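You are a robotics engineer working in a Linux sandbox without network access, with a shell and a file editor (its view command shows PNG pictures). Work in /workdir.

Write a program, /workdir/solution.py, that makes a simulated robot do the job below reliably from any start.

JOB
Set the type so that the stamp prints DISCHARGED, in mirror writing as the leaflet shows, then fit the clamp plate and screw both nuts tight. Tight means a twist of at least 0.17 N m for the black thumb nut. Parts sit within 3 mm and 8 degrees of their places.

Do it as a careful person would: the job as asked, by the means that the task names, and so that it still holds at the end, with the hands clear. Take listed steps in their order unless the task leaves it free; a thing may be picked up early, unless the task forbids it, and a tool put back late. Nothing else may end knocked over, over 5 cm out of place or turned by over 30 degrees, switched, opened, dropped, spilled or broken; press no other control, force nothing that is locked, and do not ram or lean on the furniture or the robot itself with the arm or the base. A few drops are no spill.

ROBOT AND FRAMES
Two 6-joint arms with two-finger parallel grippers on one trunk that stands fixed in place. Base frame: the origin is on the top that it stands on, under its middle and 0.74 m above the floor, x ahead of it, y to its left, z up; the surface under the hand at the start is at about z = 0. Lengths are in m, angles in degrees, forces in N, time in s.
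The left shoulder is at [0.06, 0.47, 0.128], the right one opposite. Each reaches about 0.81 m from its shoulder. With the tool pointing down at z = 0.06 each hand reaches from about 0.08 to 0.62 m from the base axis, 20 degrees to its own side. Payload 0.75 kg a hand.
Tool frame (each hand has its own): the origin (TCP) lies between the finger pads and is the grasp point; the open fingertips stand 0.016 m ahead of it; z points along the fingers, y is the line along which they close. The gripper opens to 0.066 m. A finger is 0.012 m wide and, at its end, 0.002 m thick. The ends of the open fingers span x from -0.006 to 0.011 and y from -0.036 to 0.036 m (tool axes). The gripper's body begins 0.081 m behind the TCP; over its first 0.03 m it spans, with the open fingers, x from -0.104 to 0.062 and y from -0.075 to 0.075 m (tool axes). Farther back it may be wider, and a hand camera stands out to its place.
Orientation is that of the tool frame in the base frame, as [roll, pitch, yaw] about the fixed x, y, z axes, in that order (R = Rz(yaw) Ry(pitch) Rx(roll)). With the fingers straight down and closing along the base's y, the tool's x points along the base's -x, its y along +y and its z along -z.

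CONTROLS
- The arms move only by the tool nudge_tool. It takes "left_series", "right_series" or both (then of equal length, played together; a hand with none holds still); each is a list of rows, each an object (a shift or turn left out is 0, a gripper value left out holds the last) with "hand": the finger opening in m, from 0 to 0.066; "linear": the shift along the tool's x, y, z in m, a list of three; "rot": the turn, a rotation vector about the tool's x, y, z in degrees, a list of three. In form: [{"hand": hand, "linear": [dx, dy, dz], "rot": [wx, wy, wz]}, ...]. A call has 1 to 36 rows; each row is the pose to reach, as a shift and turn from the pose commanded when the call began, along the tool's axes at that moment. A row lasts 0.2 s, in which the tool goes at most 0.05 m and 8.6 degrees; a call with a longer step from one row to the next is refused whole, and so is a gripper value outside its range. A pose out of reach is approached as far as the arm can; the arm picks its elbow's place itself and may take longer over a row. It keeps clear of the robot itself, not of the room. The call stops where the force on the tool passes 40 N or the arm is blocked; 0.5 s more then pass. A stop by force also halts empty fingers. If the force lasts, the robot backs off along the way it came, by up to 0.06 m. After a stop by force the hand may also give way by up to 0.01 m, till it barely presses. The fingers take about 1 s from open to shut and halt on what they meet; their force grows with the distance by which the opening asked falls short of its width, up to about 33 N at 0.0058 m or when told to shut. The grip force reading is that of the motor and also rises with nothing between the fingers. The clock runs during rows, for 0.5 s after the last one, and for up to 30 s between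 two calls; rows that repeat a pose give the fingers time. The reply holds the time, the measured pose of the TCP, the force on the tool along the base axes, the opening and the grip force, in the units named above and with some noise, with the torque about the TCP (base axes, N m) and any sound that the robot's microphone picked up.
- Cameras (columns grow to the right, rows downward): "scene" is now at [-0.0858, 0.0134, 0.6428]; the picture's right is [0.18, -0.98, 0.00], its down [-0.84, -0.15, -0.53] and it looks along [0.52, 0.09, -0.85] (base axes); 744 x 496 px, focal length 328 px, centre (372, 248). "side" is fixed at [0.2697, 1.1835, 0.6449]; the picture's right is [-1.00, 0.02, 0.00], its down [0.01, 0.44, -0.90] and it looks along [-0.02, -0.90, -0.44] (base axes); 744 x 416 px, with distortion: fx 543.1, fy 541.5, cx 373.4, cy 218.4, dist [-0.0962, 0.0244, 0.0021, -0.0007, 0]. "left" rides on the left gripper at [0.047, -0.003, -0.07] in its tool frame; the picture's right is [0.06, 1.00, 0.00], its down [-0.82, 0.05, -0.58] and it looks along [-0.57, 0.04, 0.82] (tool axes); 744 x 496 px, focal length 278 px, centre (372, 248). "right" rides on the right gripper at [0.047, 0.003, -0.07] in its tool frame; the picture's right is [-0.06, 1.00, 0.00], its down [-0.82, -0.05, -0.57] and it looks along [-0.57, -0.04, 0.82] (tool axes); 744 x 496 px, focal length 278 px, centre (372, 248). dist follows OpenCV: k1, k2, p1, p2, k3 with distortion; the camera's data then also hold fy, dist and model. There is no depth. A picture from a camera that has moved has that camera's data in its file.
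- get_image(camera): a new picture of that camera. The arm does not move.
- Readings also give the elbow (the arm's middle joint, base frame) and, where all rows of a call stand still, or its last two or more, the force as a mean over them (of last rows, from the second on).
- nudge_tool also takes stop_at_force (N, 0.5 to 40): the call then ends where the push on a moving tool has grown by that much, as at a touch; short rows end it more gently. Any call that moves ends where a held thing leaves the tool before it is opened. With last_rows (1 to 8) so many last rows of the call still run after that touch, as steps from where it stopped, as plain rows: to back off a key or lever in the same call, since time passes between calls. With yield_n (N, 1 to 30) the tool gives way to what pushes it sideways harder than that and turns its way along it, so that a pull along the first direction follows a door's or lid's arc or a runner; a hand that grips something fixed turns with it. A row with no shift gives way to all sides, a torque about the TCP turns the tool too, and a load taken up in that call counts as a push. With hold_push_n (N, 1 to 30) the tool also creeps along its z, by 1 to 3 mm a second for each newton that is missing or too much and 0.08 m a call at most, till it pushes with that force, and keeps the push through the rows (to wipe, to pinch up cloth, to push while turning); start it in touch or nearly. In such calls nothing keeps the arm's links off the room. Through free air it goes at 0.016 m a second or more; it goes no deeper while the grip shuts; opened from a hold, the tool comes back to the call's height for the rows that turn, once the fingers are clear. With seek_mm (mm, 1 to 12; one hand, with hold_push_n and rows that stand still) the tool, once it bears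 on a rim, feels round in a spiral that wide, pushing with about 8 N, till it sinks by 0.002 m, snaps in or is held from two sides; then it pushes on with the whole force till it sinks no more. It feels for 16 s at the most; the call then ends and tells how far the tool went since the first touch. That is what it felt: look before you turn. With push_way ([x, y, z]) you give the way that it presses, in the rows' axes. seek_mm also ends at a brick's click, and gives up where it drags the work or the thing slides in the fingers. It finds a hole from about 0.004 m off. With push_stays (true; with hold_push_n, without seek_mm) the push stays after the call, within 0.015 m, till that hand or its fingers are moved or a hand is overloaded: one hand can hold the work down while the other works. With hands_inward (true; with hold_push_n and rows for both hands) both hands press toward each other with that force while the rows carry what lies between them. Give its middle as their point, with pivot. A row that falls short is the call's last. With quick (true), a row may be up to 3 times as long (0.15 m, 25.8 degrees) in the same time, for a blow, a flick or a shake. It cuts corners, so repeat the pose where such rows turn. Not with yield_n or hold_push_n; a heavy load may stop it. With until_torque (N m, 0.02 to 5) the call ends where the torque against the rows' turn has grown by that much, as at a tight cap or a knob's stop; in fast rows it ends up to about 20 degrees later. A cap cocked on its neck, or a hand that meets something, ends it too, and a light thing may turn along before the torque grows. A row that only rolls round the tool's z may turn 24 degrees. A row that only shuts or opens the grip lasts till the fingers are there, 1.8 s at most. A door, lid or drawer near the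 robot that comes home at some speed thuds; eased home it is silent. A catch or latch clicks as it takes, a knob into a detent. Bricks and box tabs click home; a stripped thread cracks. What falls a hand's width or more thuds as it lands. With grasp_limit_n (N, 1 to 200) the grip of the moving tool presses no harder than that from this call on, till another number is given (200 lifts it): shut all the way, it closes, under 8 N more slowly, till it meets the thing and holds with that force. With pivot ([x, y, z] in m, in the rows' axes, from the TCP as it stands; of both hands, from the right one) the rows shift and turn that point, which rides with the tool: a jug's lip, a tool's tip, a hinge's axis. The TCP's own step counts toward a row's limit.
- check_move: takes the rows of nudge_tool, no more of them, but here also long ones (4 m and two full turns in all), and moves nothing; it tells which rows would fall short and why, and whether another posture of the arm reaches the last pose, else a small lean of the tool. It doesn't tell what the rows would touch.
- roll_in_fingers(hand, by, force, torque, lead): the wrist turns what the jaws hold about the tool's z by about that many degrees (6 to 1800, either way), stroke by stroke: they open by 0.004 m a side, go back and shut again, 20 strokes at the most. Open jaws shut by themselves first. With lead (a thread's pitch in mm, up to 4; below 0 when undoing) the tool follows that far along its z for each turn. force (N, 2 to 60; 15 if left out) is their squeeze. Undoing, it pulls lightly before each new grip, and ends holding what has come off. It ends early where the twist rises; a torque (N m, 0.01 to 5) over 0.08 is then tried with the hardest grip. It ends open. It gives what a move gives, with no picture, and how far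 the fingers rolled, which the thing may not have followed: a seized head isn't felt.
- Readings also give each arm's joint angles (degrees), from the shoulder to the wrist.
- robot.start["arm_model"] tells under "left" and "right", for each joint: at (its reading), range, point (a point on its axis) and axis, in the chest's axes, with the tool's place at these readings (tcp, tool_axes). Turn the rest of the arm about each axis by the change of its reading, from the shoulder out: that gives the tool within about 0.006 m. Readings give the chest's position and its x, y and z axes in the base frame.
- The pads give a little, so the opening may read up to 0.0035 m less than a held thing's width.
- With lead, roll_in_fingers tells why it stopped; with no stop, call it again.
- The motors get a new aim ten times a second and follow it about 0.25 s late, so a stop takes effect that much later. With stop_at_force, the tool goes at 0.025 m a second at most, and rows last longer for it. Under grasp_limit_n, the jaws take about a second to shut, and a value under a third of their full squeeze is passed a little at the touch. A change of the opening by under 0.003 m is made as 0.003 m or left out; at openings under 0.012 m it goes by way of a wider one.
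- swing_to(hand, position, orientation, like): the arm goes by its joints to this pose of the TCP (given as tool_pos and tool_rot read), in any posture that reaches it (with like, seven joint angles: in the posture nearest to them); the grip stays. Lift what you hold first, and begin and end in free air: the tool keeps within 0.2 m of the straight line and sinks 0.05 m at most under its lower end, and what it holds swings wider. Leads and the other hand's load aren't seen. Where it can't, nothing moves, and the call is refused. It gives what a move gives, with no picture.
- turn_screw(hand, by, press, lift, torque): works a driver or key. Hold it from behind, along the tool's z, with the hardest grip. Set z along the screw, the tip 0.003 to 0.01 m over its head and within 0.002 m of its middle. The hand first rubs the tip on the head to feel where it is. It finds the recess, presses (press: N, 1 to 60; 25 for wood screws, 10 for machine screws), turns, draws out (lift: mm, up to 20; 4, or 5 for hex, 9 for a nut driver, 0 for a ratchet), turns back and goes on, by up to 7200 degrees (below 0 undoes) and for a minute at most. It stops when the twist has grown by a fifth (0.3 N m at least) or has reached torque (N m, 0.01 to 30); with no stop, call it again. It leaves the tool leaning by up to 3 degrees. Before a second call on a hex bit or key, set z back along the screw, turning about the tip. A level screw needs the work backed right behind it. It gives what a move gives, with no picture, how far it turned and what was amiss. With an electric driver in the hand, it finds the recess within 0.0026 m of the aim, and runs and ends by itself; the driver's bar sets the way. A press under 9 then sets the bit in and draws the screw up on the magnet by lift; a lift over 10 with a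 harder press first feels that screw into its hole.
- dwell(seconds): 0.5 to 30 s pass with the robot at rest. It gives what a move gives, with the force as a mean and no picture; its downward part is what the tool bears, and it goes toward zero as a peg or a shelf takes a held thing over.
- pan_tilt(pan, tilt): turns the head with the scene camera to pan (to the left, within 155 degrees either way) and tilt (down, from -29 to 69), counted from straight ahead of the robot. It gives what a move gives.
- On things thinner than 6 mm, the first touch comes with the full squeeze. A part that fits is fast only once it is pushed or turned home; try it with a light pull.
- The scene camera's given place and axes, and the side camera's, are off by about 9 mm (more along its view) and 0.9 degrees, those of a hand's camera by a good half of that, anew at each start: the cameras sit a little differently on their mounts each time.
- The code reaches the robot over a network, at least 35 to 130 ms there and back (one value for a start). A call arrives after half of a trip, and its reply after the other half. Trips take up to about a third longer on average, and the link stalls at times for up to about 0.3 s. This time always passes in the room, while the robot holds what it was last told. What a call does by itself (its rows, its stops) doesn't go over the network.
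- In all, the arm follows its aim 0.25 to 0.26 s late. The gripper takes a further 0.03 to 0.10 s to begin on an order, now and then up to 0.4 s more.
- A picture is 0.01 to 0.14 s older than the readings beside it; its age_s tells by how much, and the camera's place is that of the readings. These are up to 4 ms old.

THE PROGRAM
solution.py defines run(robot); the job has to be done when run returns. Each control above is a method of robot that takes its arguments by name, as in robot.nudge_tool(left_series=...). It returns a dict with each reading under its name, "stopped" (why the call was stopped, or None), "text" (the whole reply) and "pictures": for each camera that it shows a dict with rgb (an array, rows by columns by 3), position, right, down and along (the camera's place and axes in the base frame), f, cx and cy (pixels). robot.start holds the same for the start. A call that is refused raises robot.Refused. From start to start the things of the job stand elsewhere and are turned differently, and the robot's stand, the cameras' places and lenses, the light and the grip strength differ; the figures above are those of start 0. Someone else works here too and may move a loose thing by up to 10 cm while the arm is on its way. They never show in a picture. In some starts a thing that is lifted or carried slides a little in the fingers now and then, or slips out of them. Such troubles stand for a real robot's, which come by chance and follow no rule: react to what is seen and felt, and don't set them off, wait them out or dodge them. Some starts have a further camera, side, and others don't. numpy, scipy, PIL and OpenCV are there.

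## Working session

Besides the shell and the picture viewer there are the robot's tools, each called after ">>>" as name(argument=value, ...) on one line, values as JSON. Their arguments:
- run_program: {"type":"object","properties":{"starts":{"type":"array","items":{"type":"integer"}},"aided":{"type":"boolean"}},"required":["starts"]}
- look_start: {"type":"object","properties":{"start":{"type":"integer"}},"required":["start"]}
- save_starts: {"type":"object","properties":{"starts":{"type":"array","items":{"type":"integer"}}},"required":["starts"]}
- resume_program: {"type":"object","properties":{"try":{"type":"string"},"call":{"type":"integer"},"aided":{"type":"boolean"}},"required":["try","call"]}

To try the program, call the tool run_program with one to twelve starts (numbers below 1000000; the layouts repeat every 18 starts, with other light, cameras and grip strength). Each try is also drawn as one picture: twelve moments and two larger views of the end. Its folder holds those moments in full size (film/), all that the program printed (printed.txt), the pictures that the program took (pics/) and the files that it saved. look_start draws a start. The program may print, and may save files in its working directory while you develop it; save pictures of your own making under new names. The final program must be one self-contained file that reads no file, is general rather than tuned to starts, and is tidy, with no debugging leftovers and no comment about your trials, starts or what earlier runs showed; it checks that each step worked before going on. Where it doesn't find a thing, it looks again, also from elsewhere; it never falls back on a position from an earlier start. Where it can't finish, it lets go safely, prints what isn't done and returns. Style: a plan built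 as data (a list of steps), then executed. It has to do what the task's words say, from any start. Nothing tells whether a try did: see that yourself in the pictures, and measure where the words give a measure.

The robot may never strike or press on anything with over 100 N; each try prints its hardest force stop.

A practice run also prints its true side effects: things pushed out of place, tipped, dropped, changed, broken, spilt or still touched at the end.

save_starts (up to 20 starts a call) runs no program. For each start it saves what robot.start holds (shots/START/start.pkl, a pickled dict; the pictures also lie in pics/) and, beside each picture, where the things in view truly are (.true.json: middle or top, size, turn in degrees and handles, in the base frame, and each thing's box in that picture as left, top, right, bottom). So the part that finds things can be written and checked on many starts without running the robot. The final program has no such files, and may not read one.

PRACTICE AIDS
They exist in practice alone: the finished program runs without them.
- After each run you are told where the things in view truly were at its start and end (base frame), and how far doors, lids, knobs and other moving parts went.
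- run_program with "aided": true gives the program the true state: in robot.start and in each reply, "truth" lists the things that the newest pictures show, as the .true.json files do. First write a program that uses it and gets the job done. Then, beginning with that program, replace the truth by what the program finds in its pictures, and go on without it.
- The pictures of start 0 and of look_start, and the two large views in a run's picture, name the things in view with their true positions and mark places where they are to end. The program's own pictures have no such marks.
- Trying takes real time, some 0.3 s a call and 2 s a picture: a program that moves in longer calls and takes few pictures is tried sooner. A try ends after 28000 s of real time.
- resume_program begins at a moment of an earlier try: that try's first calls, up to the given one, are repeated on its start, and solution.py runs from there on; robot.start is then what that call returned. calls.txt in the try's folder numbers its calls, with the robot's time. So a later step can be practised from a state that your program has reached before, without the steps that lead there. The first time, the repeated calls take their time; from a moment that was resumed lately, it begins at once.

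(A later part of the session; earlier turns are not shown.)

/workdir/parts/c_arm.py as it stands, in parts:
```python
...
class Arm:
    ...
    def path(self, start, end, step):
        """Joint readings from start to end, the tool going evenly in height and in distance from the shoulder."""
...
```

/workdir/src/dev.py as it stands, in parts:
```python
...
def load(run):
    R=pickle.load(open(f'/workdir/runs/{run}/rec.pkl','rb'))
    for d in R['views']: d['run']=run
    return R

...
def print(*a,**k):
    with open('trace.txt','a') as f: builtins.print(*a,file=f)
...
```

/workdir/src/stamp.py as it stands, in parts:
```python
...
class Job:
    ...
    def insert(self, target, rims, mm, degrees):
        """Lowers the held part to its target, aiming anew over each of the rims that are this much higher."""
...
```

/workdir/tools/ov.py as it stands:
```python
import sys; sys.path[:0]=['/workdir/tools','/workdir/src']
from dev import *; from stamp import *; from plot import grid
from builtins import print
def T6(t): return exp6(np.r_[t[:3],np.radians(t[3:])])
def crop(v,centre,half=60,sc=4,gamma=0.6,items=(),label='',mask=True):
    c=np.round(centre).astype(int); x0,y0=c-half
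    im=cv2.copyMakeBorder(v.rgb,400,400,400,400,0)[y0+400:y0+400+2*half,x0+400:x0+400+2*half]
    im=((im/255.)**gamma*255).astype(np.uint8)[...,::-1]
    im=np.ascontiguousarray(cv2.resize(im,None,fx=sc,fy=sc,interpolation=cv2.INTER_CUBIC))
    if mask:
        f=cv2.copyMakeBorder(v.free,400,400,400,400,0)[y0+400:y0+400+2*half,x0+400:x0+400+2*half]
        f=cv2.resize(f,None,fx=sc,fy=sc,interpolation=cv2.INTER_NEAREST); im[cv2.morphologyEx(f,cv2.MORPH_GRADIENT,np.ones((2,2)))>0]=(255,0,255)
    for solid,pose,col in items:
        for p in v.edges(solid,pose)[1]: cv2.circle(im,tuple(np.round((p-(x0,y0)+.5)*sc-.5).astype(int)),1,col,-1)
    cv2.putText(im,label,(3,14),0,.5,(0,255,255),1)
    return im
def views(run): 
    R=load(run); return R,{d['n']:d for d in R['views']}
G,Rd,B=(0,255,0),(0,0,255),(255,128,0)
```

>>> run_program(starts=[0,11,13,23,24,25])

```text
start 0: the program ran to its end; ended at 1254 s after 768 calls; force stops 1, the hardest at 47 N; side effects: st board is still touched; st nut0 is still touched; picture: runs/027_start0/film.png
truly, at the start (base frame, m): letter d slug middle [0.355, -0.239, 0.025], turned 127.0 degrees; letter i slug middle [0.2, 0.381, 0.006], turned -85.0 degrees; letter s slug middle [0.183, -0.283, 0.025], turned -138.0 degrees; letter c slug middle [0.404, 0.284, 0.025], turned 98.0 degrees; letter h slug middle [0.345, 0.239, 0.025], turned 152.0 degrees; letter a slug middle [0.279, -0.251, 0.025], turned -109.0 degrees; letter r slug middle [0.404, 0.333, 0.025], turned -109.0 degrees; letter g slug middle [0.205, 0.008, 0.025], turned 62.0 degrees; letter e slug middle [0.352, 0.288, 0.025], turned -56.0 degrees; letter d slug middle [0.415, -0.291, 0.025], turned 41.0 degrees; brass clamp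 plate middle [0.395, 0.025, 0.021], turned -90.0 degrees; black thumb nut middle [0.292, 0.167, 0.016], turned -3.0 degrees; black thumb nut middle [0.247, -0.114, 0.016], turned -168.0 degrees; stamp holder middle [0.285, 0.025, 0.053], turned -90.0 degrees; letter n slug middle [0.33, -0.155, 0.025], turned -90.0 degrees; stamp board middle [0.305, 0.025, 0.032], turned -90.0 degrees
truly, at the end (base frame, m): letter d slug middle [0.27, -0.041, 0.087], turned -92.0 degrees; letter i slug middle [0.27, -0.027, 0.087], turned -92.0 degrees; letter s slug middle [0.271, -0.014, 0.087], turned 88.0 degrees; letter c slug middle [0.271, 0.0, 0.087], turned -92.0 degrees; letter h slug middle [0.272, 0.013, 0.087], turned 88.0 degrees; letter a slug middle [0.272, 0.027, 0.087], turned -92.0 degrees; letter r slug middle [0.273, 0.04, 0.087], turned -92.0 degrees; letter g slug middle [0.273, 0.054, 0.087], turned -92.0 degrees; letter e slug middle [0.273, 0.067, 0.087], turned -92.0 degrees; letter d slug middle [0.274, 0.081, 0.087], turned -92.0 degrees; brass clamp plate middle [0.271, 0.02, 0.084], turned -92.0 degrees; black thumb nut middle [0.189, -0.084, 0.018], turned -155.0 degrees; black thumb nut middle [0.269, -0.078, 0.098], turned -52.0 degrees; stamp holder middle [0.272, 0.02, 0.053], turned -92.0 degrees; stamp board middle [0.292, 0.019, 0.032], turned -92.0 degrees; letter n slug middle [0.311, -0.162, 0.025], turned -92.0 degrees
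set letter 6, A: a slug has turned in the fingers
tighten the right nut: a nut is not on its stud
tighten the right nut: the right arm did not get through: None
tighten the right nut: the right arm did not get through: None
tighten the right nut: the right arm did not get through: None
tighten the right nut: the right arm did not get through: None
let go: the right arm did not get through: None
let go: the right arm did not get through: None
let go: the right arm did not get through: None
Not done: tighten the right nut; start the left nut; tighten the left nut; take the hands clear

start 11: the program ran to its end; ended at 1339 s after 652 calls; force stops 0; side effects: none; picture: runs/027_start11/film.png
truly, at the start (base frame, m): letter d slug middle [0.281, -0.38, 0.006], turned -107.0 degrees; letter i slug middle [0.278, 0.262, 0.025], turned -151.0 degrees; letter s slug middle [0.162, -0.269, 0.025], turned 59.0 degrees; letter c slug middle [0.183, 0.221, 0.025], turned -153.0 degrees; letter h slug middle [0.168, 0.153, 0.025], turned -112.0 degrees; letter a slug middle [0.285, -0.297, 0.025], turned 107.0 degrees; letter r slug middle [0.123, 0.295, 0.025], turned -54.0 degrees; letter g slug middle [0.139, -0.138, 0.025], turned 169.0 degrees; letter e slug middle [0.174, 0.322, 0.006], turned 142.0 degrees; letter d slug middle [0.189, -0.341, 0.025], turned -167.0 degrees; brass clamp plate middle [0.295, -0.025, 0.021], turned -90.0 degrees; black thumb nut middle [0.26, 0.186, 0.016], turned 115.0 degrees; black thumb nut middle [0.11, -0.094, 0.016], turned 174.0 degrees; letter n slug middle [0.23, -0.205, 0.025], turned -90.0 degrees; stamp leaflet middle [0.445, -0.025, 0.133], turned -90.0 degrees; stamp holder middle [0.185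, -0.025, 0.053], turned -90.0 degrees
truly, at the end (base frame, m): letter d slug middle [0.184, 0.035, 0.087], turned -90.0 degrees; letter i slug middle [0.185, -0.073, 0.087], turned 90.0 degrees; letter s slug middle [0.185, -0.059, 0.087], turned -90.0 degrees; letter c slug middle [0.185, -0.046, 0.087], turned -90.0 degrees; letter h slug middle [0.185, -0.032, 0.087], turned 90.0 degrees; letter a slug middle [0.185, -0.019, 0.087], turned -90.0 degrees; letter r slug middle [0.185, -0.005, 0.087], turned -90.0 degrees; letter g slug middle [0.185, 0.008, 0.087], turned -90.0 degrees; letter e slug middle [0.185, 0.022, 0.087], turned -90.0 degrees; letter d slug middle [0.185, -0.086, 0.087], turned -90.0 degrees; brass clamp plate middle [0.185, -0.026, 0.084], turned -90.0 degrees; black thumb nut middle [0.185, 0.073, 0.093], turned 5.0 degrees; black thumb nut middle [0.185, -0.123, 0.093], turned -168.0 degrees; letter n slug middle [0.23, -0.205, 0.025], turned -90.0 degrees; letter t slug middle [0.13, 0.155, 0.025], turned -90.0 degrees

start 13: the program ran to its end; ended at 1619 s after 873 calls; force stops 0; side effects: none; picture: runs/027_start13/film.png
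truly, at the start (base frame, m): letter d slug middle [0.301, -0.207, 0.025], turned -147.0 degrees; letter i slug middle [0.23, 0.344, 0.025], turned -74.0 degrees; letter s slug middle [0.264, -0.331, 0.006], turned 131.0 degrees; letter c slug middle [0.273, 0.333, 0.025], turned 29.0 degrees; letter h slug middle [0.258, 0.223, 0.025], turned -70.0 degrees; letter a slug middle [0.326, -0.242, 0.025], turned -106.0 degrees; letter r slug middle [0.367, 0.324, 0.006], turned -150.0 degrees; letter g slug middle [0.11, -0.177, 0.025], turned 170.0 degrees; letter e slug middle [0.127, 0.351, 0.025], turned -178.0 degrees; letter d slug middle [0.156, -0.295, 0.025], turned 96.0 degrees; brass clamp plate middle [0.295, 0.025, 0.021], turned -90.0 degrees; black thumb nut middle [0.111, 0.031, 0.016], turned 101.0 degrees; black thumb nut middle [0.247, -0.051, 0.016], turned 21.0 degrees; stamp leaflet middle [0.445, 0.025, 0.133], turned -90.0 degrees; stamp holder middle [0.185, 0.025, 0.053], turned -90.0 degrees; letter n slug middle [0.23, -0.155, 0.025], turned -90.0 degrees
truly, at the end (base frame, m): letter d slug middle [0.185, -0.034, 0.087], turned -90.0 degrees; letter i slug middle [0.185, -0.021, 0.087], turned -90.0 degrees; letter s slug middle [0.185, -0.007, 0.087], turned -90.0 degrees; letter c slug middle [0.185, 0.006, 0.087], turned -90.0 degrees; letter h slug middle [0.185, 0.02, 0.087], turned -90.0 degrees; letter a slug middle [0.185, 0.033, 0.087], turned -90.0 degrees; letter r slug middle [0.185, 0.047, 0.087], turned -90.0 degrees; letter g slug middle [0.185, 0.06, 0.087], turned -90.0 degrees; letter e slug middle [0.185, 0.074, 0.087], turned -90.0 degrees; letter d slug middle [0.185, 0.087, 0.087], turned -90.0 degrees; brass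 clamp plate middle [0.185, 0.027, 0.084], turned -90.0 degrees; black thumb nut middle [0.184, 0.124, 0.093], turned -8.0 degrees; black thumb nut middle [0.185, -0.072, 0.093], turned -141.0 degrees; letter t slug middle [0.13, 0.206, 0.025], turned -90.0 degrees; letter n slug middle [0.23, -0.154, 0.025], turned -90.0 degrees
set letter 4, C: the left arm did not get through: stopped in row 5 (left hand): the held thing left the tool; the commanded pose is now the measured one
set letter 8, G: the right arm did not get through: stopped in row 5 (right hand): the held thing left the tool; the commanded pose is now the measured one
fit the clamp plate: the left arm did not get through: stopped in row 1 (left hand): the held thing left the tool; the commanded pose is now the measured one

start 23: the program ran to its end; ended at 1266 s after 657 calls; force stops 0; side effects: none; picture: runs/027_start23/film.png
truly, at the start (base frame, m): letter d slug middle [0.147, -0.291, 0.025], turned 88.0 degrees; letter i slug middle [0.175, 0.247, 0.025], turned 101.0 degrees; letter s slug middle [0.33, -0.307, 0.025], turned 36.0 degrees; letter c slug middle [0.163, 0.289, 0.025], turned 134.0 degrees; letter h slug middle [0.145, 0.113, 0.025], turned 138.0 degrees; letter a slug middle [0.245, -0.382, 0.006], turned 135.0 degrees; letter r slug middle [0.102, 0.258, 0.025], turned 29.0 degrees; letter g slug middle [0.125, -0.046, 0.025], turned -43.0 degrees; letter e slug middle [0.305, 0.286, 0.025], turned -80.0 degrees; letter d slug middle [0.282, -0.308, 0.025], turned 109.0 degrees; brass clamp plate middle [0.295, -0.025, 0.021], turned -90.0 degrees; black thumb nut middle [0.254, 0.186, 0.016], turned 16.0 degrees; black thumb nut middle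 [0.3, -0.215, 0.016], turned -90.0 degrees; stamp holder middle [0.185, -0.025, 0.053], turned -90.0 degrees; stamp leaflet middle [0.445, -0.025, 0.133], turned -90.0 degrees; stamp board middle [0.205, -0.025, 0.032], turned -90.0 degrees
truly, at the end (base frame, m): letter d slug middle [0.185, 0.036, 0.087], turned -90.0 degrees; letter i slug middle [0.185, -0.072, 0.087], turned 90.0 degrees; letter s slug middle [0.185, -0.059, 0.087], turned -90.0 degrees; letter c slug middle [0.185, -0.045, 0.087], turned -90.0 degrees; letter h slug middle [0.185, -0.032, 0.087], turned 90.0 degrees; letter a slug middle [0.185, -0.018, 0.087], turned -90.0 degrees; letter r slug middle [0.185, -0.005, 0.087], turned -90.0 degrees; letter g slug middle [0.185, 0.009, 0.087], turned -90.0 degrees; letter e slug middle [0.185, 0.022, 0.087], turned -90.0 degrees; letter d slug middle [0.185, -0.086, 0.087], turned -90.0 degrees; brass clamp plate middle [0.185, -0.024, 0.084], turned -90.0 degrees; black thumb nut middle [0.185, 0.073, 0.093], turned -157.0 degrees; black thumb nut middle [0.185, -0.123, 0.093], turned -64.0 degrees; letter n slug middle [0.23, -0.205, 0.025], turned -90.0 degrees; letter t slug middle [0.13, 0.155, 0.025], turned -90.0 degrees
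set letter 6, A: a slug is not where it was

start 24: the program ran to its end; ended at 1180 s after 710 calls; force stops 2, the hardest at 42 N; side effects: st nut0 is still touched; picture: runs/027_start24/film.png
truly, at the start (base frame, m): letter d slug middle [0.183, -0.284, 0.025], turned -7.0 degrees; letter i slug middle [0.251, 0.29, 0.025], turned 89.0 degrees; letter s slug middle [0.235, -0.261, 0.025], turned 116.0 degrees; letter c slug middle [0.358, 0.218, 0.025], turned -4.0 degrees; letter h slug middle [0.288, -0.024, 0.025], turned 149.0 degrees; letter a slug middle [0.37, -0.304, 0.025], turned -121.0 degrees; letter r slug middle [0.409, 0.277, 0.006], turned 146.0 degrees; letter g slug middle [0.181, -0.071, 0.025], turned 75.0 degrees; letter e slug middle [0.325, 0.294, 0.025], turned 62.0 degrees; letter d slug middle [0.387, -0.27, 0.025], turned -73.0 degrees; brass clamp plate middle [0.345, -0.025, 0.021], turned -90.0 degrees; black thumb nut middle [0.173, 0.12, 0.016], turned -91.0 degrees; black thumb nut middle [0.286, -0.166, 0.016], turned 27.0 degrees; stamp holder middle [0.235, -0.025, 0.053], turned -90.0 degrees; stamp leaflet middle [0.495, -0.025, 0.133], turned -90.0 degrees; letter t slug middle [0.18, 0.155, 0.025], turned -90.0 degrees
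truly, at the end (base frame, m): letter d slug middle [0.223, 0.057, 0.087], turned -93.0 degrees; letter i slug middle [0.217, -0.05, 0.087], turned 87.0 degrees; letter s slug middle [0.217, -0.037, 0.087], turned 87.0 degrees; letter c slug middle [0.218, -0.023, 0.087], turned -93.0 degrees; letter h slug middle [0.219, -0.01, 0.087], turned -93.0 degrees; letter a slug middle [0.22, 0.003, 0.087], turned -93.0 degrees; letter r slug middle [0.22, 0.017, 0.087], turned -93.0 degrees; letter g slug middle [0.221, 0.03, 0.087], turned -93.0 degrees; letter e slug middle [0.222, 0.044, 0.087], turned -93.0 degrees; letter d slug middle [0.216, -0.064, 0.087], turned -93.0 degrees; brass clamp plate middle [0.219, -0.004, 0.084], turned -93.0 degrees; black thumb nut middle [0.284, -0.137, 0.017], turned -34.0 degrees; black thumb nut middle [0.214, -0.101, 0.098], turned 5.0 degrees; letter n slug middle [0.254, -0.186, 0.025], turned -93.0 degrees; stamp board middle [0.239, -0.005, 0.032], turned -93.0 degrees; stamp holder middle [0.22, -0.003, 0.053], turned -93.0 degrees
tighten the right nut: a nut is not on its stud
tighten the right nut: the right arm was stopped
tighten the right nut: the right arm did not get through: None
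tighten the right nut: the right arm did not get through: None
tighten the right nut: the right arm did not get through: None
let go: the right arm did not get through: None
let go: the right arm did not get through: None
let go: the right arm did not get through: None
Not done: tighten the right nut; start the left nut; tighten the left nut; take the hands clear

start 25: the program ran to its end; ended at 1334 s after 704 calls; force stops 0; side effects: none; picture: runs/027_start25/film.png
truly, at the start (base frame, m): letter d slug middle [0.152, -0.334, 0.006], turned 127.0 degrees; letter i slug middle [0.306, 0.326, 0.025], turned 24.0 degrees; letter s slug middle [0.288, -0.261, 0.025], turned -102.0 degrees; letter c slug middle [0.18, 0.286, 0.025], turned -158.0 degrees; letter h slug middle [0.124, 0.026, 0.025], turned 77.0 degrees; letter a slug middle [0.094, -0.286, 0.025], turned -128.0 degrees; letter r slug middle [0.265, 0.294, 0.025], turned -56.0 degrees; letter g slug middle [0.115, -0.06, 0.025], turned -100.0 degrees; letter e slug middle [0.227, 0.345, 0.025], turned -167.0 degrees; letter d slug middle [0.093, -0.24, 0.025], turned -109.0 degrees; brass clamp plate middle [0.295, 0.025, 0.021], turned -90.0 degrees; black thumb nut middle [0.176, 0.214, 0.016], turned -161.0 degrees; black thumb nut middle [0.139, -0.121, 0.016], turned 179.0 degrees; stamp leaflet middle [0.445, 0.025, 0.133], turned -90.0 degrees; letter n slug middle [0.23, -0.155, 0.025], turned -90.0 degrees; stamp holder middle [0.185, 0.025, 0.053], turned -90.0 degrees
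truly, at the end (base frame, m): letter d slug middle [0.185, 0.086, 0.087], turned -90.0 degrees; letter i slug middle [0.185, -0.021, 0.087], turned -90.0 degrees; letter s slug middle [0.184, -0.008, 0.087], turned 90.0 degrees; letter c slug middle [0.184, 0.006, 0.087], turned -90.0 degrees; letter h slug middle [0.184, 0.019, 0.087], turned -90.0 degrees; letter a slug middle [0.184, 0.032, 0.087], turned -90.0 degrees; letter r slug middle [0.184, 0.046, 0.087], turned -90.0 degrees; letter g slug middle [0.185, 0.059, 0.087], turned -90.0 degrees; letter e slug middle [0.184, 0.073, 0.087], turned -90.0 degrees; letter d slug middle [0.184, -0.035, 0.087], turned -90.0 degrees; brass clamp plate middle [0.184, 0.027, 0.084], turned -90.0 degrees; black thumb nut middle [0.184, 0.124, 0.093], turned 89.0 degrees; black thumb nut middle [0.184, -0.072, 0.093], turned -147.0 degrees; letter n slug middle [0.23, -0.154, 0.025], turned -90.0 degrees; letter t slug middle [0.13, 0.206, 0.025], turned -90.0 degrees; seal press leaflet middle [0.419, -0.859, 0.398], turned -90.0 degrees
```

```bash
cd /workdir && for s in 0 24; do awk '/== .*start the right nut/{f=1} f' runs/027_start$s/trace.txt | grep -v "allows" | cut -c1-170 | head -52; echo; done
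```

```text
== [525] start the right nut t=809
[525] start_nut -1
 [525] fetch <nut None [ -38.1 -139.    16.5] hd0 ln0 s0.74> [P[  0. -98.  95.]h0l0 P[  0. -98.  95.]h20l0 P[  0. -98.  95.]h40l0 P[  0. -98.  95.]h60l0 P[  0. -98.  95.]
  [528] take <grip right ax0 op34.0 <nut None [ -38.1 -139.    16.5] hd0 ln0 s0.74> held [ -0.    0.   18.7 -61.6 169.1  -0.5]>
   [531] see_resting -> <nut None [ -38.2 -139.    16.6] hd-0 ln0 s0.48><view n531 s0.72>
   [533] see_resting -> <nut None [ -38.2 -139.    16.9] hd-0 ln0 s0.46><view n533 s0.65>
   [536] settle -> True [ 0.4 -0.6 -0.4  0.   0.1 -0.1]
   [537] lower -> 0.0  F[ 0.3 -1.  -0.1] err[ 0.4 -0.   0. ]
   [537] settle -> True [-0.3 -0.3 -0.  -0.  -0.2  0.1]
  [540] take -> [   0.3   -0.    18.8   61.2 -169.2    0.1] s0.29
 [540] fetch -> P[  0. -98.  95.]h0l0
 [543] still_held -> True [   0.5    0.    18.9   61.2 -169.1    0.1] s0.33 w22.6 <view n543 s0.79>
 [545] still_held -> True [   0.5    0.    18.9   61.2 -169.1    0.1] s0.33 w22.6 <view n545 s0.78>
 [545] see_holder -> [-0.2 -0.2 -0.4 -0.1 -0.  -0. ] <view n545 s0.78>
 [546] settle -> True [ 0.  -0.1  0.2  0.1  0.9 -0.1]
  [547] lower -> -0.5  F[ 0.3 -0.8  2.3] err[ 0.1 -0.1 -0.5]
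  [548] lower -> 0.9  F[-1.  -2.1 -0.7] err[ 0.2 -0.   0.9]
  [549] lower -> 2.4  F[-0.6 -1.4  8. ] err[ 0.2 -0.   2.4]
 [549] touch -> -1.6
 [550] seek -> True [  -1.6 -101.   110.4] [[-0.0018, -0.0032, -0.0015]]
 [551] twist -> 150 None j7 150.0 Mz0.04 F[-5.  -2.9 10.6] [  -1.6 -101.4  110.1] w22.8
[552] start_nut -> ok
== [552] tighten the right nut t=862
[552] tighten_nut -1
 [553] twist -> -150 None j7 -149.0 Mz-0.16 F[ 4.5 -0.3 -0.4] [  13.  -109.4   99.8] w33.6
 [555] see_holder -> [ 0.  0. -0.  0. -0. -0.] <view n555 s0.06>
 [556] settle -> True [-0.3  0.   0.4  0.3  0.4  0. ]
!! tighten the right nut: a nut is not on its stud
[557] recover 
 [584] survey -> 
    <slug N [  25.1 -187.8   24.1] hd-1 ln0 s0.93>
    <slug T [-62.8 176.1  23.7] hd-1 ln0 s0.85>
    <nut None [ -1.5 135.9  16.5] hd-0 ln0 s0.76>
    <slug D [-16.5 -67.2  85.9] hd-5 ln0 s0.70>
    <slug D [-11.9  55.   85.8] hd-1 ln1 s0.68>
    <slug R [-13.2  13.9  85.8] hd-0 ln0 s0.61>
    <slug E [-12.3  41.2  85.7] hd-1 ln0 s0.60> cpu11
 [601] calibrate -> off [ 0.9 -0.1  0.2 -0.   0.1  3.3] n5 cpu7
 [612] calibrate -> off [ 0.3 -0.3 -0.7  1.1  2.4  0.5] n5 cpu8
 [637] survey -> 
    <slug T [-55.3 180.1  23.8] hd-0 ln0 s0.97>
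    <slug N [  45.2 -180.    24. ] hd-1 ln0 s0.97>
    <nut None [  6.9 141.7  16.4] hd0 ln0 s0.69> cpu11
== [637] tighten the right nut t=1030
[637] tighten_nut -1
 [637] start_nut -1
  [637] fetch <nut None [  6.9 141.7  16.4] hd0 ln0 s0.69> [P[  0. -98.  95.]h0l0 P[  0. -98.  95.]h20l0 P[  0. -98.  95.]h40l0 P[  0. -98.  95.]h60l0 P[  0. -98.  95.]h8
   [639] take <grip left ax0 op34.0 <nut None [  6.9 141.7  16.4] hd0 ln0 s0.69> held [   3.3    0.    19.7 -132.8 -111.5   11.4]>
    [642] see_resting -> <nut None [  6.9 142.3  16.5] hd0 ln0 s0.51><view n642 s0.72>
    [644] see_resting -> <nut None [  6.9 142.3  16.6] hd0 ln0 s0.51><view n644 s0.68>
    [646] settle -> True [ 0.2  0.9 -0.2  0.2  0.   0.2]
    [647] lower -> 1.8  F[ 0.9 -0.4  1.3] err[ 0.3 -1.   1.8]

== [484] start the right nut t=764
[484] start_nut -1
 [484] fetch <nut None [  51.2 -140.9   16.4] hd0 ln0 s0.72> [P[  0. -98.  95.]h0l0 P[  0. -98.  95.]h20l0 P[  0. -98.  95.]h40l0 P[  0. -98.  95.]h60l0 P[  0. -98.  95.]
  [486] take <grip right ax0 op34.0 <nut None [  51.2 -140.9   16.4] hd0 ln0 s0.72> held [   0.     0.    18.7   -0.  -180.     0.2]>
   [489] see_resting -> <nut None [  51.1 -140.8   16.6] hd-0 ln0 s0.69><view n489 s0.73>
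   [491] see_resting -> <nut None [  51.1 -141.    16.8] hd-0 ln0 s0.63><view n491 s0.68>
   [491] settle -> True [ 0.2  0.3 -0.4 -0.1 -0.1 -0.1]
   [492] lower -> 2.3  F[0.6 0.3 0.8] err[0.1 1.  2.3]
   [493] settle -> True [-0.1  0.5 -0.8  0.  -0.2 -0.1]
  [496] take -> [   0.7    0.    19.9    0.  -179.8    0.5] s0.43
 [496] fetch -> P[  0. -98.  95.]h40l0
 [499] still_held -> True [   0.8    0.1   19.9    0.  -179.9    0.6] s0.33 w22.7 <view n499 s0.77>
 [501] still_held -> True [   0.7    0.1   20.     0.  -179.9    0.6] s0.33 w22.7 <view n501 s0.76>
 [501] see_holder -> [-0.1 -0.4 -0.3 -0.2 -0.1 -0.1] <view n501 s0.76>
 [506] settle -> True [-0.4  0.2  0.3  0.2  0.6  0. ]
  [507] lower -> 1.6  F[-0.6  0.5  0.3] err[0.5 0.1 1.6]
 [507] touch -> 0.6
 [508] seek -> True [ -0.2 -98.3 111.8] [[-0.0009, -0.0008, -0.0013]]
 [509] twist -> 150 None j7 149.6 Mz0.06 F[ 3.5 -8.   8.3] [ -0.7 -97.9 110.9] w22.7
[510] start_nut -> ok
== [510] tighten the right nut t=814
[510] tighten_nut -1
 [511] twist -> -150 None j7 -148.4 Mz-0.25 F[7.5 5.7 6.2] [ -1.2 -87.6 111.8] w33.8
 [513] see_holder -> [-0.  0.  0. -0.  0. -0.] <view n513 s0.05>
 [518] settle -> False [ 1.9  0.6 -3.8  0.1 -0.4  0.1]
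!! tighten the right nut: a nut is not on its stud
[519] recover 
 [546] survey -> 
    <slug T [-60.7 203.   24.1] hd-4 ln0 s0.94>
    <slug N [  18.7 -162.    24.2] hd176 ln0 s0.88>
    <slug D [-12.1  81.8  86. ] hd-3 ln0 s0.75>
    <nut None [-69.7 168.1  16.4] hd0 ln0 s0.74>
    <slug S [-17.9 -12.5  86.3] hd-1 ln0 s0.64>
    <slug H [-15.7  15.   85.3] hd174 ln0 s0.63>
    <slug I [-18.8 -26.1  86.4] hd176 ln0 s0.63>
    <slug E [-13.   68.2  86.2] hd-3 ln0 s0.61>
    <slug R [-14.7  41.3  86.3] hd-4 ln0 s0.58> cpu12
 [563] calibrate -> off [-0.2 -0.4  0.2  0.5 -1.3  1.6] n5 cpu7
 [574] calibrate -> off [-0.2 -0.4 -0.2  0.4 -1.9  0.8] n5 cpu8
 [599] survey -> 
    <slug N [  45.  -180.8   24. ] hd0 ln0 s0.92>
    <slug T [-55.8 179.3  24. ] hd3 ln0 s0.90>
    <nut None [-62.9 144.   16.3] hd0 ln0 s0.68> cpu12
== [599] tighten the right nut t=989
[599] tighten_nut -1
 [599] start_nut -1
  [599] fetch <nut None [-62.9 144.   16.3] hd0 ln0 s0.68> [P[  0. -98.  95.]h0l0 P[  0. -98.  95.]h20l0 P[  0. -98.  95.]h40l0 P[  0. -98.  95.]h60l0 P[  0. -98.  95.]h8
   [601] take <grip left ax0 op34.0 <nut None [-62.9 144.   16.3] hd0 ln0 s0.68> held [  -0.     0.    18.6  137.7 -115.5    0.7]>
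    [605] see_resting -> <nut None [-62.8 143.7  16.5] hd0 ln1 s0.54><view n605 s0.74>
    [607] see_resting -> <nut None [-62.8 143.6  16.8] hd-0 ln1 s0.51><view n607 s0.72>
    [607] settle -> True [-0.5 -0.2 -0.4  0.1  0.2 -0.2]
    [608] lower -> -1.1  F[-0.1 -0.3  1.1] err[ 0.6 -0.9 -1.1]
```

```bash
cd /workdir && awk '/\[647\] lower/{f=1} f' runs/027_start0/trace.txt | grep -v "allows\|settle" | cut -c1-150 | head -40; cat > /tmp/q.py <<'E'
import sys; sys.path.insert(0,'/workdir/tools')
from ov import *
R,V=views('027_start0')
for n,name,kw,r in R['log']:
    if n>=750 or 550<=n<=557:
        print(n,name[:5],{k:v for k,v in kw.items() if k in('stop_at_force','grasp_limit_n','until_torque')},r.get('right_tool_pos'),r.get('right_wrist_force'),r.get('right_gripper_width'),(r['stopped'] or '')[:70])
E
python /tmp/q.py
```

```text
    [647] lower -> 1.8  F[ 0.9 -0.4  1.3] err[ 0.3 -1.   1.8]
   [651] take -> [   3.5   -0.    20.9 -132.7 -111.3   11. ] s0.36
   [651] put_down P[-85. -15.  10.]h60l0
    [654] still_held -> True [   3.6   -0.    21.  -132.7 -111.3   11.1] s0.23 w23.2 <view n654 s0.65>
    [656] still_held -> True [   3.6   -0.    21.  -132.7 -111.3   11.1] s0.18 w23.2 <view n656 s0.57>
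     [657] lower -> 1.2  F[-0.4  0.3  1.7] err[-0.6 -0.8  1.2]
     [658] lower -> 2.7  F[-0.5  1.2  3.5] err[-0.5 -1.2  2.7]
    [658] touch -> 0.2
    [661] see_resting -> <nut None [-85.7 -16.5  16.2] hd60 ln0 s0.47><view n661 s0.65>
   [664] take <grip right ax0 op34.0 <nut None [-85.7 -16.5  16.2] hd60 ln0 s0.47> held [ -0.   -0.   18.7  90.  155.9   0. ]>
    [667] see_resting -> <nut None [-85.8 -15.9  16.3] hd60 ln0 s0.69><view n667 s0.70>
    [669] see_resting -> <nut None [-85.9 -16.   16.5] hd60 ln0 s0.61><view n669 s0.65>
    [670] lower -> -0.3  F[ 0.5 -0.6  1.6] err[-0.5 -0.1 -0.3]
   [673] take -> [   0.3    0.    17.4  -90.3 -155.6    0.3] s0.33
  [673] fetch -> P[  0. -98.  95.]h100l0
  [676] still_held -> True [   0.4    0.    17.5  -90.3 -155.6    0.2] s0.31 w22.8 <view n676 s0.78>
  [678] still_held -> True [  0.6   0.   17.5  90.3 155.6  -0.1] s0.31 w22.8 <view n678 s0.77>
  [678] see_holder -> [-0.4 -0.6 -0.4 -0.2 -0.1  0. ] <view n678 s0.77>
   [687] lower -> 9.4 STOP F[ 0.1 -1.   0.6] err[0.1 0.  9.4]
  [687] touch -> 8.4
  [688] seek -> False [ -1.7 -85.6 120.4] [[-0.0018, 0.0105, 0.0]]
  [692] still_held -> False [  0.6   0.   17.5  90.3 155.6  -0.1] s0.31 w22.8 <view n692 s0.76>
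  [698] study_held -> [ -0.9   0.   17.   88.4 152.3   3.3] s0.41 w22.8 
  [701] still_held -> True [ -0.8   0.   17.   88.5 152.3   3.3] s0.40 w22.8 <view n701 s0.75>
  [703] still_held -> True [ -0.8   0.   17.   88.5 152.3   3.2] s0.39 w22.8 <view n703 s0.78>
  [703] see_holder -> [-0.2 -0.1 -0.3 -0.1 -0.1 -0.1] <view n703 s0.78>
   [712] lower -> 9.4 STOP F[ 0.5 -0.5  4.5] err[-0.   0.1  9.4]
  [712] touch -> 8.4
  [713] seek -> False [  4.3 -96.5 120.4] [[0.0023, 0.0, -0.0002]]
  [717] still_held -> True [ -0.9   0.1  16.8  88.4 152.3   3.3] s0.35 w22.8 <view n717 s0.75>
  [717] see_holder -> [-0.4 -0.2 -0.5 -0.1 -0.  -0.1] <view n717 s0.75>
   [726] lower -> 9.9 STOP F[0.8 0.  2.3] err[-0.2 -0.3  9.9]
  [726] touch -> 8.9
  [727] seek -> False [  6.  -85.4 120.3] [[0.0026, 0.0094, 0.0]]
  [731] still_held -> True [ -0.9   0.   16.7  88.4 152.3   3.3] s0.30 w22.8 <view n731 s0.77>
  [731] see_holder -> [ 0.2 -0.6 -0.3 -0.  -0.  -0.1] <view n731 s0.77>
   [740] lower -> 10.0 STOP F[-0.5 -0.   3. ] err[-0.1  0.2 10. ]
  [740] touch -> 9.0
  [741] seek -> False [ -0.6 -98.5 120.6] [[0.0028, -0.0049, -0.0001]]
!! tighten the right nut: the right arm did not get through: None
550 nudge {} [0.2814, -0.0705, 0.1075] [-3.7, -1.5, 11.3] 0.0228 
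551 nudge {'until_torque': 0.1} [0.2814, -0.0709, 0.1072] [-5.1, -2.9, 10.5] 0.0228 
552 nudge {} [0.281, -0.0717, 0.1071] [-1.0, -2.2, -0.5] 0.0338 
553 nudge {} [0.2962, -0.079, 0.0971] [4.5, -0.3, -0.3] 0.0336 
554 swing {} [0.296, -0.0788, 0.1007] [7.4, 0.0, -1.4] 0.0334 
555 get_i {} None None None 
556 nudge {} [0.2827, -0.0677, 0.102] [0.5, 1.3, -1.0] 0.0338 
557 nudge {'grasp_limit_n': 12} [0.2823, -0.0651, 0.1036] [1.2, 3.5, -0.3] 0.0 
750 swing {} [0.1822, -0.0765, 0.1278] [0.0, -0.5, -0.1] 0.0228 
751 check {} None None None 
752 nudge {} [0.1854, -0.0788, 0.024] [-0.1, -2.1, 6.0] 0.0228 
753 nudge {} [0.1811, -0.0747, 0.1308] [0.2, 0.6, -1.4] 0.0228 
754 swing {} [0.1812, -0.0746, 0.1304] [0.6, 1.0, 1.5] 0.0228 
755 check {} None None None 
756 nudge {} [0.1835, -0.0775, 0.0239] [-0.6, -1.1, 7.8] 0.0228 
757 nudge {} [0.1816, -0.0738, 0.1314] [-0.5, 0.6, -0.7] 0.0228 
758 swing {} [0.1814, -0.0743, 0.1302] [-0.1, 0.4, 1.4] 0.0228 
759 check {} None None None 
760 nudge {} [0.1866, -0.0786, 0.024] [-1.1, -0.9, 8.6] 0.0228 
761 nudge {} [0.1817, -0.0749, 0.1312] [-0.2, -0.4, -0.3] 0.0228 
762 swing {} [0.182, -0.0747, 0.1304] [0.4, 0.2, 0.4] 0.0228 
763 check {} None None None 
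764 nudge {} [0.1844, -0.0789, 0.0241] [-1.2, -0.9, 5.2] 0.0228 
765 nudge {} [0.1813, -0.0756, 0.1317] [0.2, -0.7, -0.9] 0.0228 
766 swing {} [0.1814, -0.0753, 0.13] [-0.4, 0.4, 1.0] 0.0228 
767 check {} None None None 
768 nudge {} [0.1852, -0.0776, 0.0241] [-2.4, -2.3, 10.1] 0.0228 
```

View /workdir/runs/027_start0/film.png

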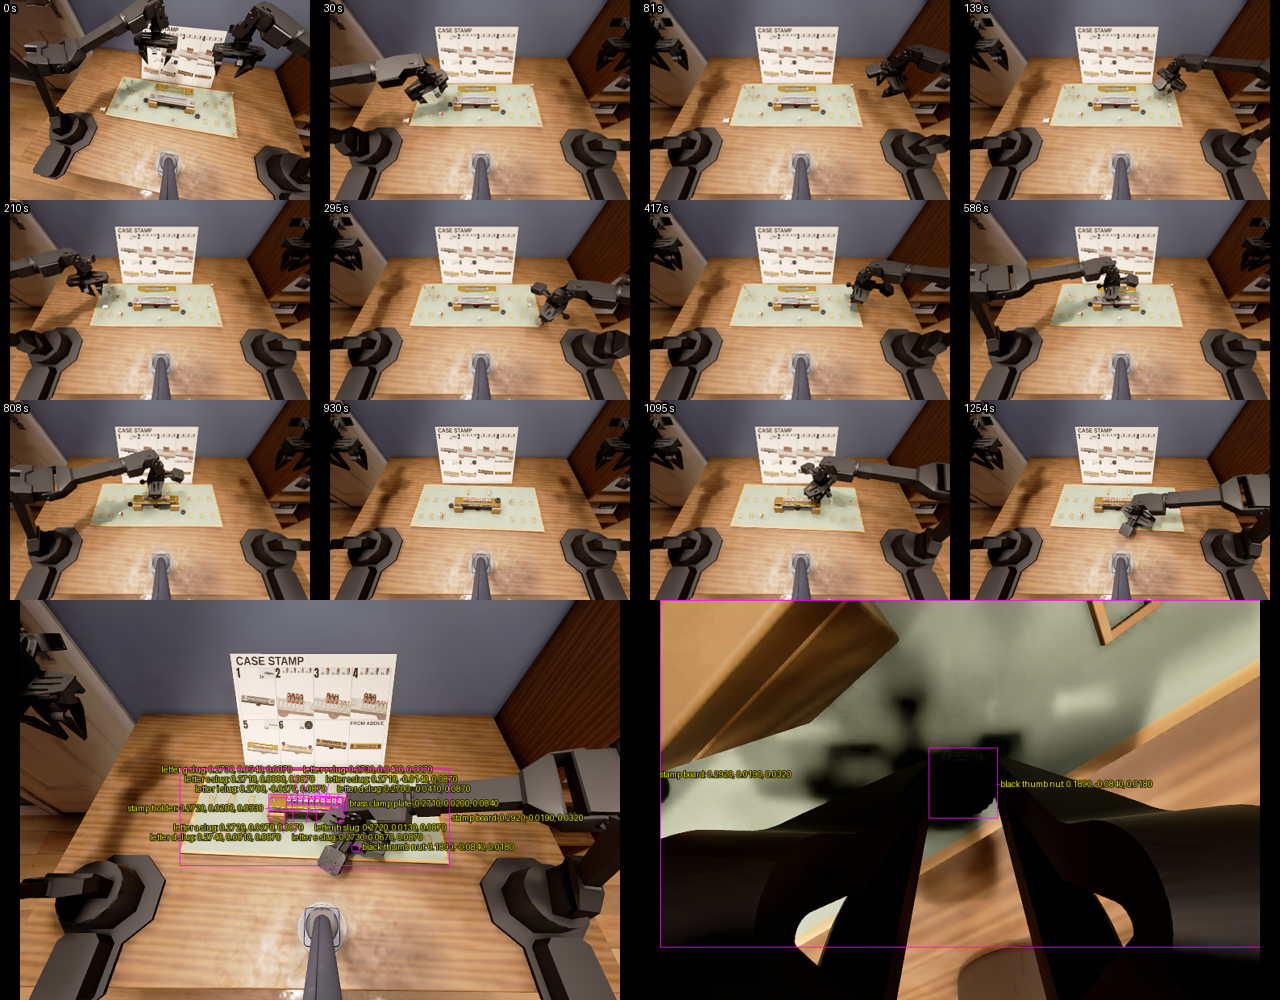

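```bash
cd /workdir && cat > /tmp/q.py <<'E'
import sys,glob,pickle; sys.path.insert(0,'/workdir/tools')
import numpy as np
np.set_printoptions(precision=2,suppress=True,linewidth=190)
for f in sorted(glob.glob('/workdir/runs/02[17]*/rec.pkl')):
    R=pickle.load(open(f,'rb'))
    L=np.degrees([p[-1] for p in R['plays']])
    if not len(L): continue
    print(f[14:26],'max|lag|',abs(L).max((0,1)),'p95',np.percentile(abs(L).max(1),95,axis=0),'maxF',max(np.linalg.norm(r.get(s+'_wrist_force',[0])) for n,name,kw,r in R['log'] for s in('left','right')).round(0))
E
python /tmp/q.py; for s in 11 13 23 25; do echo $s; grep -c "" runs/027_start$s/trace.txt; grep "twist.*\(18\|9\) \(None\|stop\)\|touch\|seek\|read " runs/027_start$s/trace.txt | grep -v "> -" | cut -c1-46,60-100 | tr '\n' ';' | sed 's/stopped in//g; s/ \+/ /g' | cut -c1-1500; echo; done
```

```text
021_start0/r max|lag| [0.05 0.19 0.15 0.14 0.2  0.07] p95 [0.05 0.16 0.13 0.11 0.18 0.06] maxF 6.0
021_start11/ max|lag| [0.09 0.27 0.27 0.16 0.27 0.28] p95 [0.08 0.19 0.17 0.15 0.24 0.27] maxF 12.0
021_start13/ max|lag| [0.17 0.44 0.17 0.25 0.14 0.27] p95 [0.15 0.43 0.17 0.23 0.1  0.17] maxF 12.0
021_start4/r max|lag| [0.12 0.5  0.3  0.3  0.42 0.36] p95 [0.11 0.46 0.26 0.21 0.3  0.3 ] maxF 11.0
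021_start8/r max|lag| [0.09 0.41 0.34 0.28 0.36 0.29] p95 [0.07 0.34 0.24 0.19 0.26 0.2 ] maxF 12.0
021_start9/r max|lag| [0.13 0.44 0.29 0.18 0.28 0.28] p95 [0.11 0.42 0.18 0.15 0.24 0.24] maxF 11.0
027_start0/r max|lag| [1.07 3.29 1.83 0.24 0.73 0.26] p95 [0.72 2.7  1.02 0.21 0.57 0.19] maxF 33.0
027_start11/ max|lag| [0.08 0.42 0.16 0.22 0.28 0.3 ] p95 [0.07 0.26 0.13 0.19 0.19 0.2 ] maxF 12.0
027_start13/ max|lag| [0.25 0.45 0.28 0.38 1.06 0.25] p95 [0.24 0.42 0.22 0.24 0.76 0.21] maxF 12.0
027_start23/ max|lag| [0.12 0.44 0.18 0.17 0.3  0.3 ] p95 [0.12 0.34 0.18 0.14 0.28 0.26] maxF 15.0
027_start24/ max|lag| [0.24 2.91 1.79 0.38 1.27 0.26] p95 [0.16 2.36 0.64 0.15 1.05 0.21] maxF 38.0
027_start25/ max|lag| [0.17 0.56 0.16 0.17 0.33 0.32] p95 [0.1  0.44 0.1  0.14 0.26 0.24] maxF 10.0
11
435
 [313] touch -> 0.4; [337] touch -> 0.1; [386] touch -> 0.5; read D m0.91 l0.07 hd0 [0. 0.]; read I m0.81 l0.09 hd0 [ 0. -0.5]; read S m0.88 l0.12 hd0 [ 0. -0.5]; read C m0.71 l0.12 hd0 [ 0. -0.5]; read H m0.93 l0.10 hd0 [-0.5 -0.5]; read A m0.72 l0.13 hd0 [0. 0.5]; read R m0.86 l0.15 hd0 [ 0. -0.5]; read G m0.69 l0.05 hd0 [ 0. -0.5]; read E m0.82 l0.18 hd0 [ 0. -1.]; read D m0.94 l0.14 hd0 [ 0. -0.5]; [530] twist -> 18 row 14 (right haue grew by the amoun j7 5.0 Mz-0.07 F[-1.; [537] twist -> 18 row 13 (right haue grew by the amoun j7 5.6 Mz0.03 F[-0.3; [543] twist -> 9 row 16 (right hane grew by the amoun j7 4.1 Mz0.02 F[-0.1 ; [568] seek -> True [ -0.2 96.9 109.4] [[0.00-0.0018]]; [629] twist -> 18 None j7 -17.2 Mz0.18 F[-0.9 0.5 96.7 104.6] w23.2; [639] twist -> 18 row 12 (left hane grew by the amount j7 -3.5 Mz-0.12 F[-0; [647] twist -> 9 row 11 (left hand grew by the amount j7 0.9 Mz-0.18 F[-0.1;

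13
525
 [127] touch -> 0.4; [153] touch -> 0.2; [447] touch -> 0.4; read D m0.96 l0.11 hd0 [0.5 0. ]; read I m0.81 l0.08 hd0 [0. 0.5]; read S m0.84 l0.11 hd0 [ 0. -0.5]; read C m0.70 l0.13 hd0 [ 0. -0.5]; read H m0.91 l0.10 hd0 [ 0.5 -0.5]; read A m0.77 l0.14 hd0 [ 0. -0.5]; read R m0.91 l0.14 hd0 [0.5 0. ]; read G m0.73 l0.07 hd0 [0.5 0. ]; read E m0.86 l0.19 hd0 [ 0. -0.5]; read D m0.93 l0.13 hd0 [0. 0.]; [748] twist -> 18 None j7 17.2 Mz0.34 F[ 0.2 -0.6 -96.8 104.9] w22.9; [757] twist -> 18 None j7 17.6 Mz0.31 F[-0.1 -0.5 -96.8 105. ] w22.9; [766] twist -> 9 row 8 (right hand grew by the amount j7 -2.6 Mz-0.13 F[ 0.; [852] twist -> 18 None j7 -17.1 Mz0.33 F[-1.3 0.5 99.7 105.1] w22.9; [861] twist -> 18 row 10 (left hane grew by the amount j7 1.0 Mz-0.1 F[-0.7; [868] twist -> 9 row 8 (left hand)grew by the amount j7 3.8 Mz-0.12 F[0.1 ;

23
447
 [249] touch -> 0.2; [269] touch -> 0.3; [344] touch -> 0.5; read D m0.96 l0.11 hd0 [0. 0.]; read I m0.83 l0.10 hd0 [0. 0.]; read S m0.91 l0.12 hd0 [0. 0.]; read C m0.81 l0.13 hd0 [0. 0.]; read H m0.91 l0.10 hd0 [0. 0.5]; read A m0.67 l0.05 hd0 [0. 0.]; read R m0.87 l0.14 hd0 [0. 0.]; read G m0.62 l0.05 hd0 [0. 0.]; read E m0.84 l0.18 hd0 [ 0. -1.]; read D m0.95 l0.13 hd0 [0. 0.]; [540] twist -> 18 row 18 (right haue grew by the amoun j7 15.9 Mz0.0 F[0.3 ; [551] twist -> 18 row 6 (right hane grew by the amount j7 -8.2 Mz-0.11 F[ 0; [558] twist -> 9 row 3 (right hand grew by the amount j7 -8.3 Mz-0.07 F[-0.; [639] twist -> 18 row 15 (left hane grew by the amount j7 -7.2 Mz-0.23 F[ 0; [646] twist -> 18 row 3 (left hand grew by the amount j7 16.4 Mz-0.28 F[-0; [652] twist -> 9 row 3 (left hand)grew by the amount j7 8.3 Mz-0.14 F[-0.3;

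25
472
 [196] touch -> 0.1; [307] touch -> 0.8; [403] touch -> 0.2; [428] touch -> 0.7; read D m0.96 l0.13 hd0 [0. 0.5]; read I m0.80 l0.09 hd0 [0.5 0.5]; read S m0.81 l0.12 hd0 [0. 0.5]; read C m0.67 l0.13 hd0 [0. 0.]; read H m0.88 l0.09 hd0 [0. 0.]; read A m0.79 l0.14 hd0 [0. 0.]; read R m0.88 l0.13 hd0 [0.5 0. ]; read G m0.80 l0.08 hd0 [0.5 0. ]; read E m0.86 l0.18 hd0 [0. 0.]; read D m0.94 l0.12 hd0 [1. 0.5]; [588] twist -> 18 None j7 17.0 Mz0.28 F[-0.7 -0.3 -98.3 104.9] w23.1; [598] twist -> 18 row 6 (right hane grew by the amount j7 -8.7 Mz-0.15 F[-0; [607] twist -> 9 row 3 (right hand grew by the amount j7 -8.1 Mz-0.1 F[-0.8; [636] seek -> True [ 0.3 99.4 111.2] [[0.000.0018]]; [686] twist -> 18 None j7 -17.0 Mz0.22 F[-0.1 0. 96.8 106. ] w23.4; [692] twist -> 18 None j7 -16.5 Mz0.35 F[-1.5 -0.5 100. 104.5] w23.1; [699] twist -> 9 row 4 (left hand)grew by the amount j7 7.1 Mz-0.14 F[-0.1;
```

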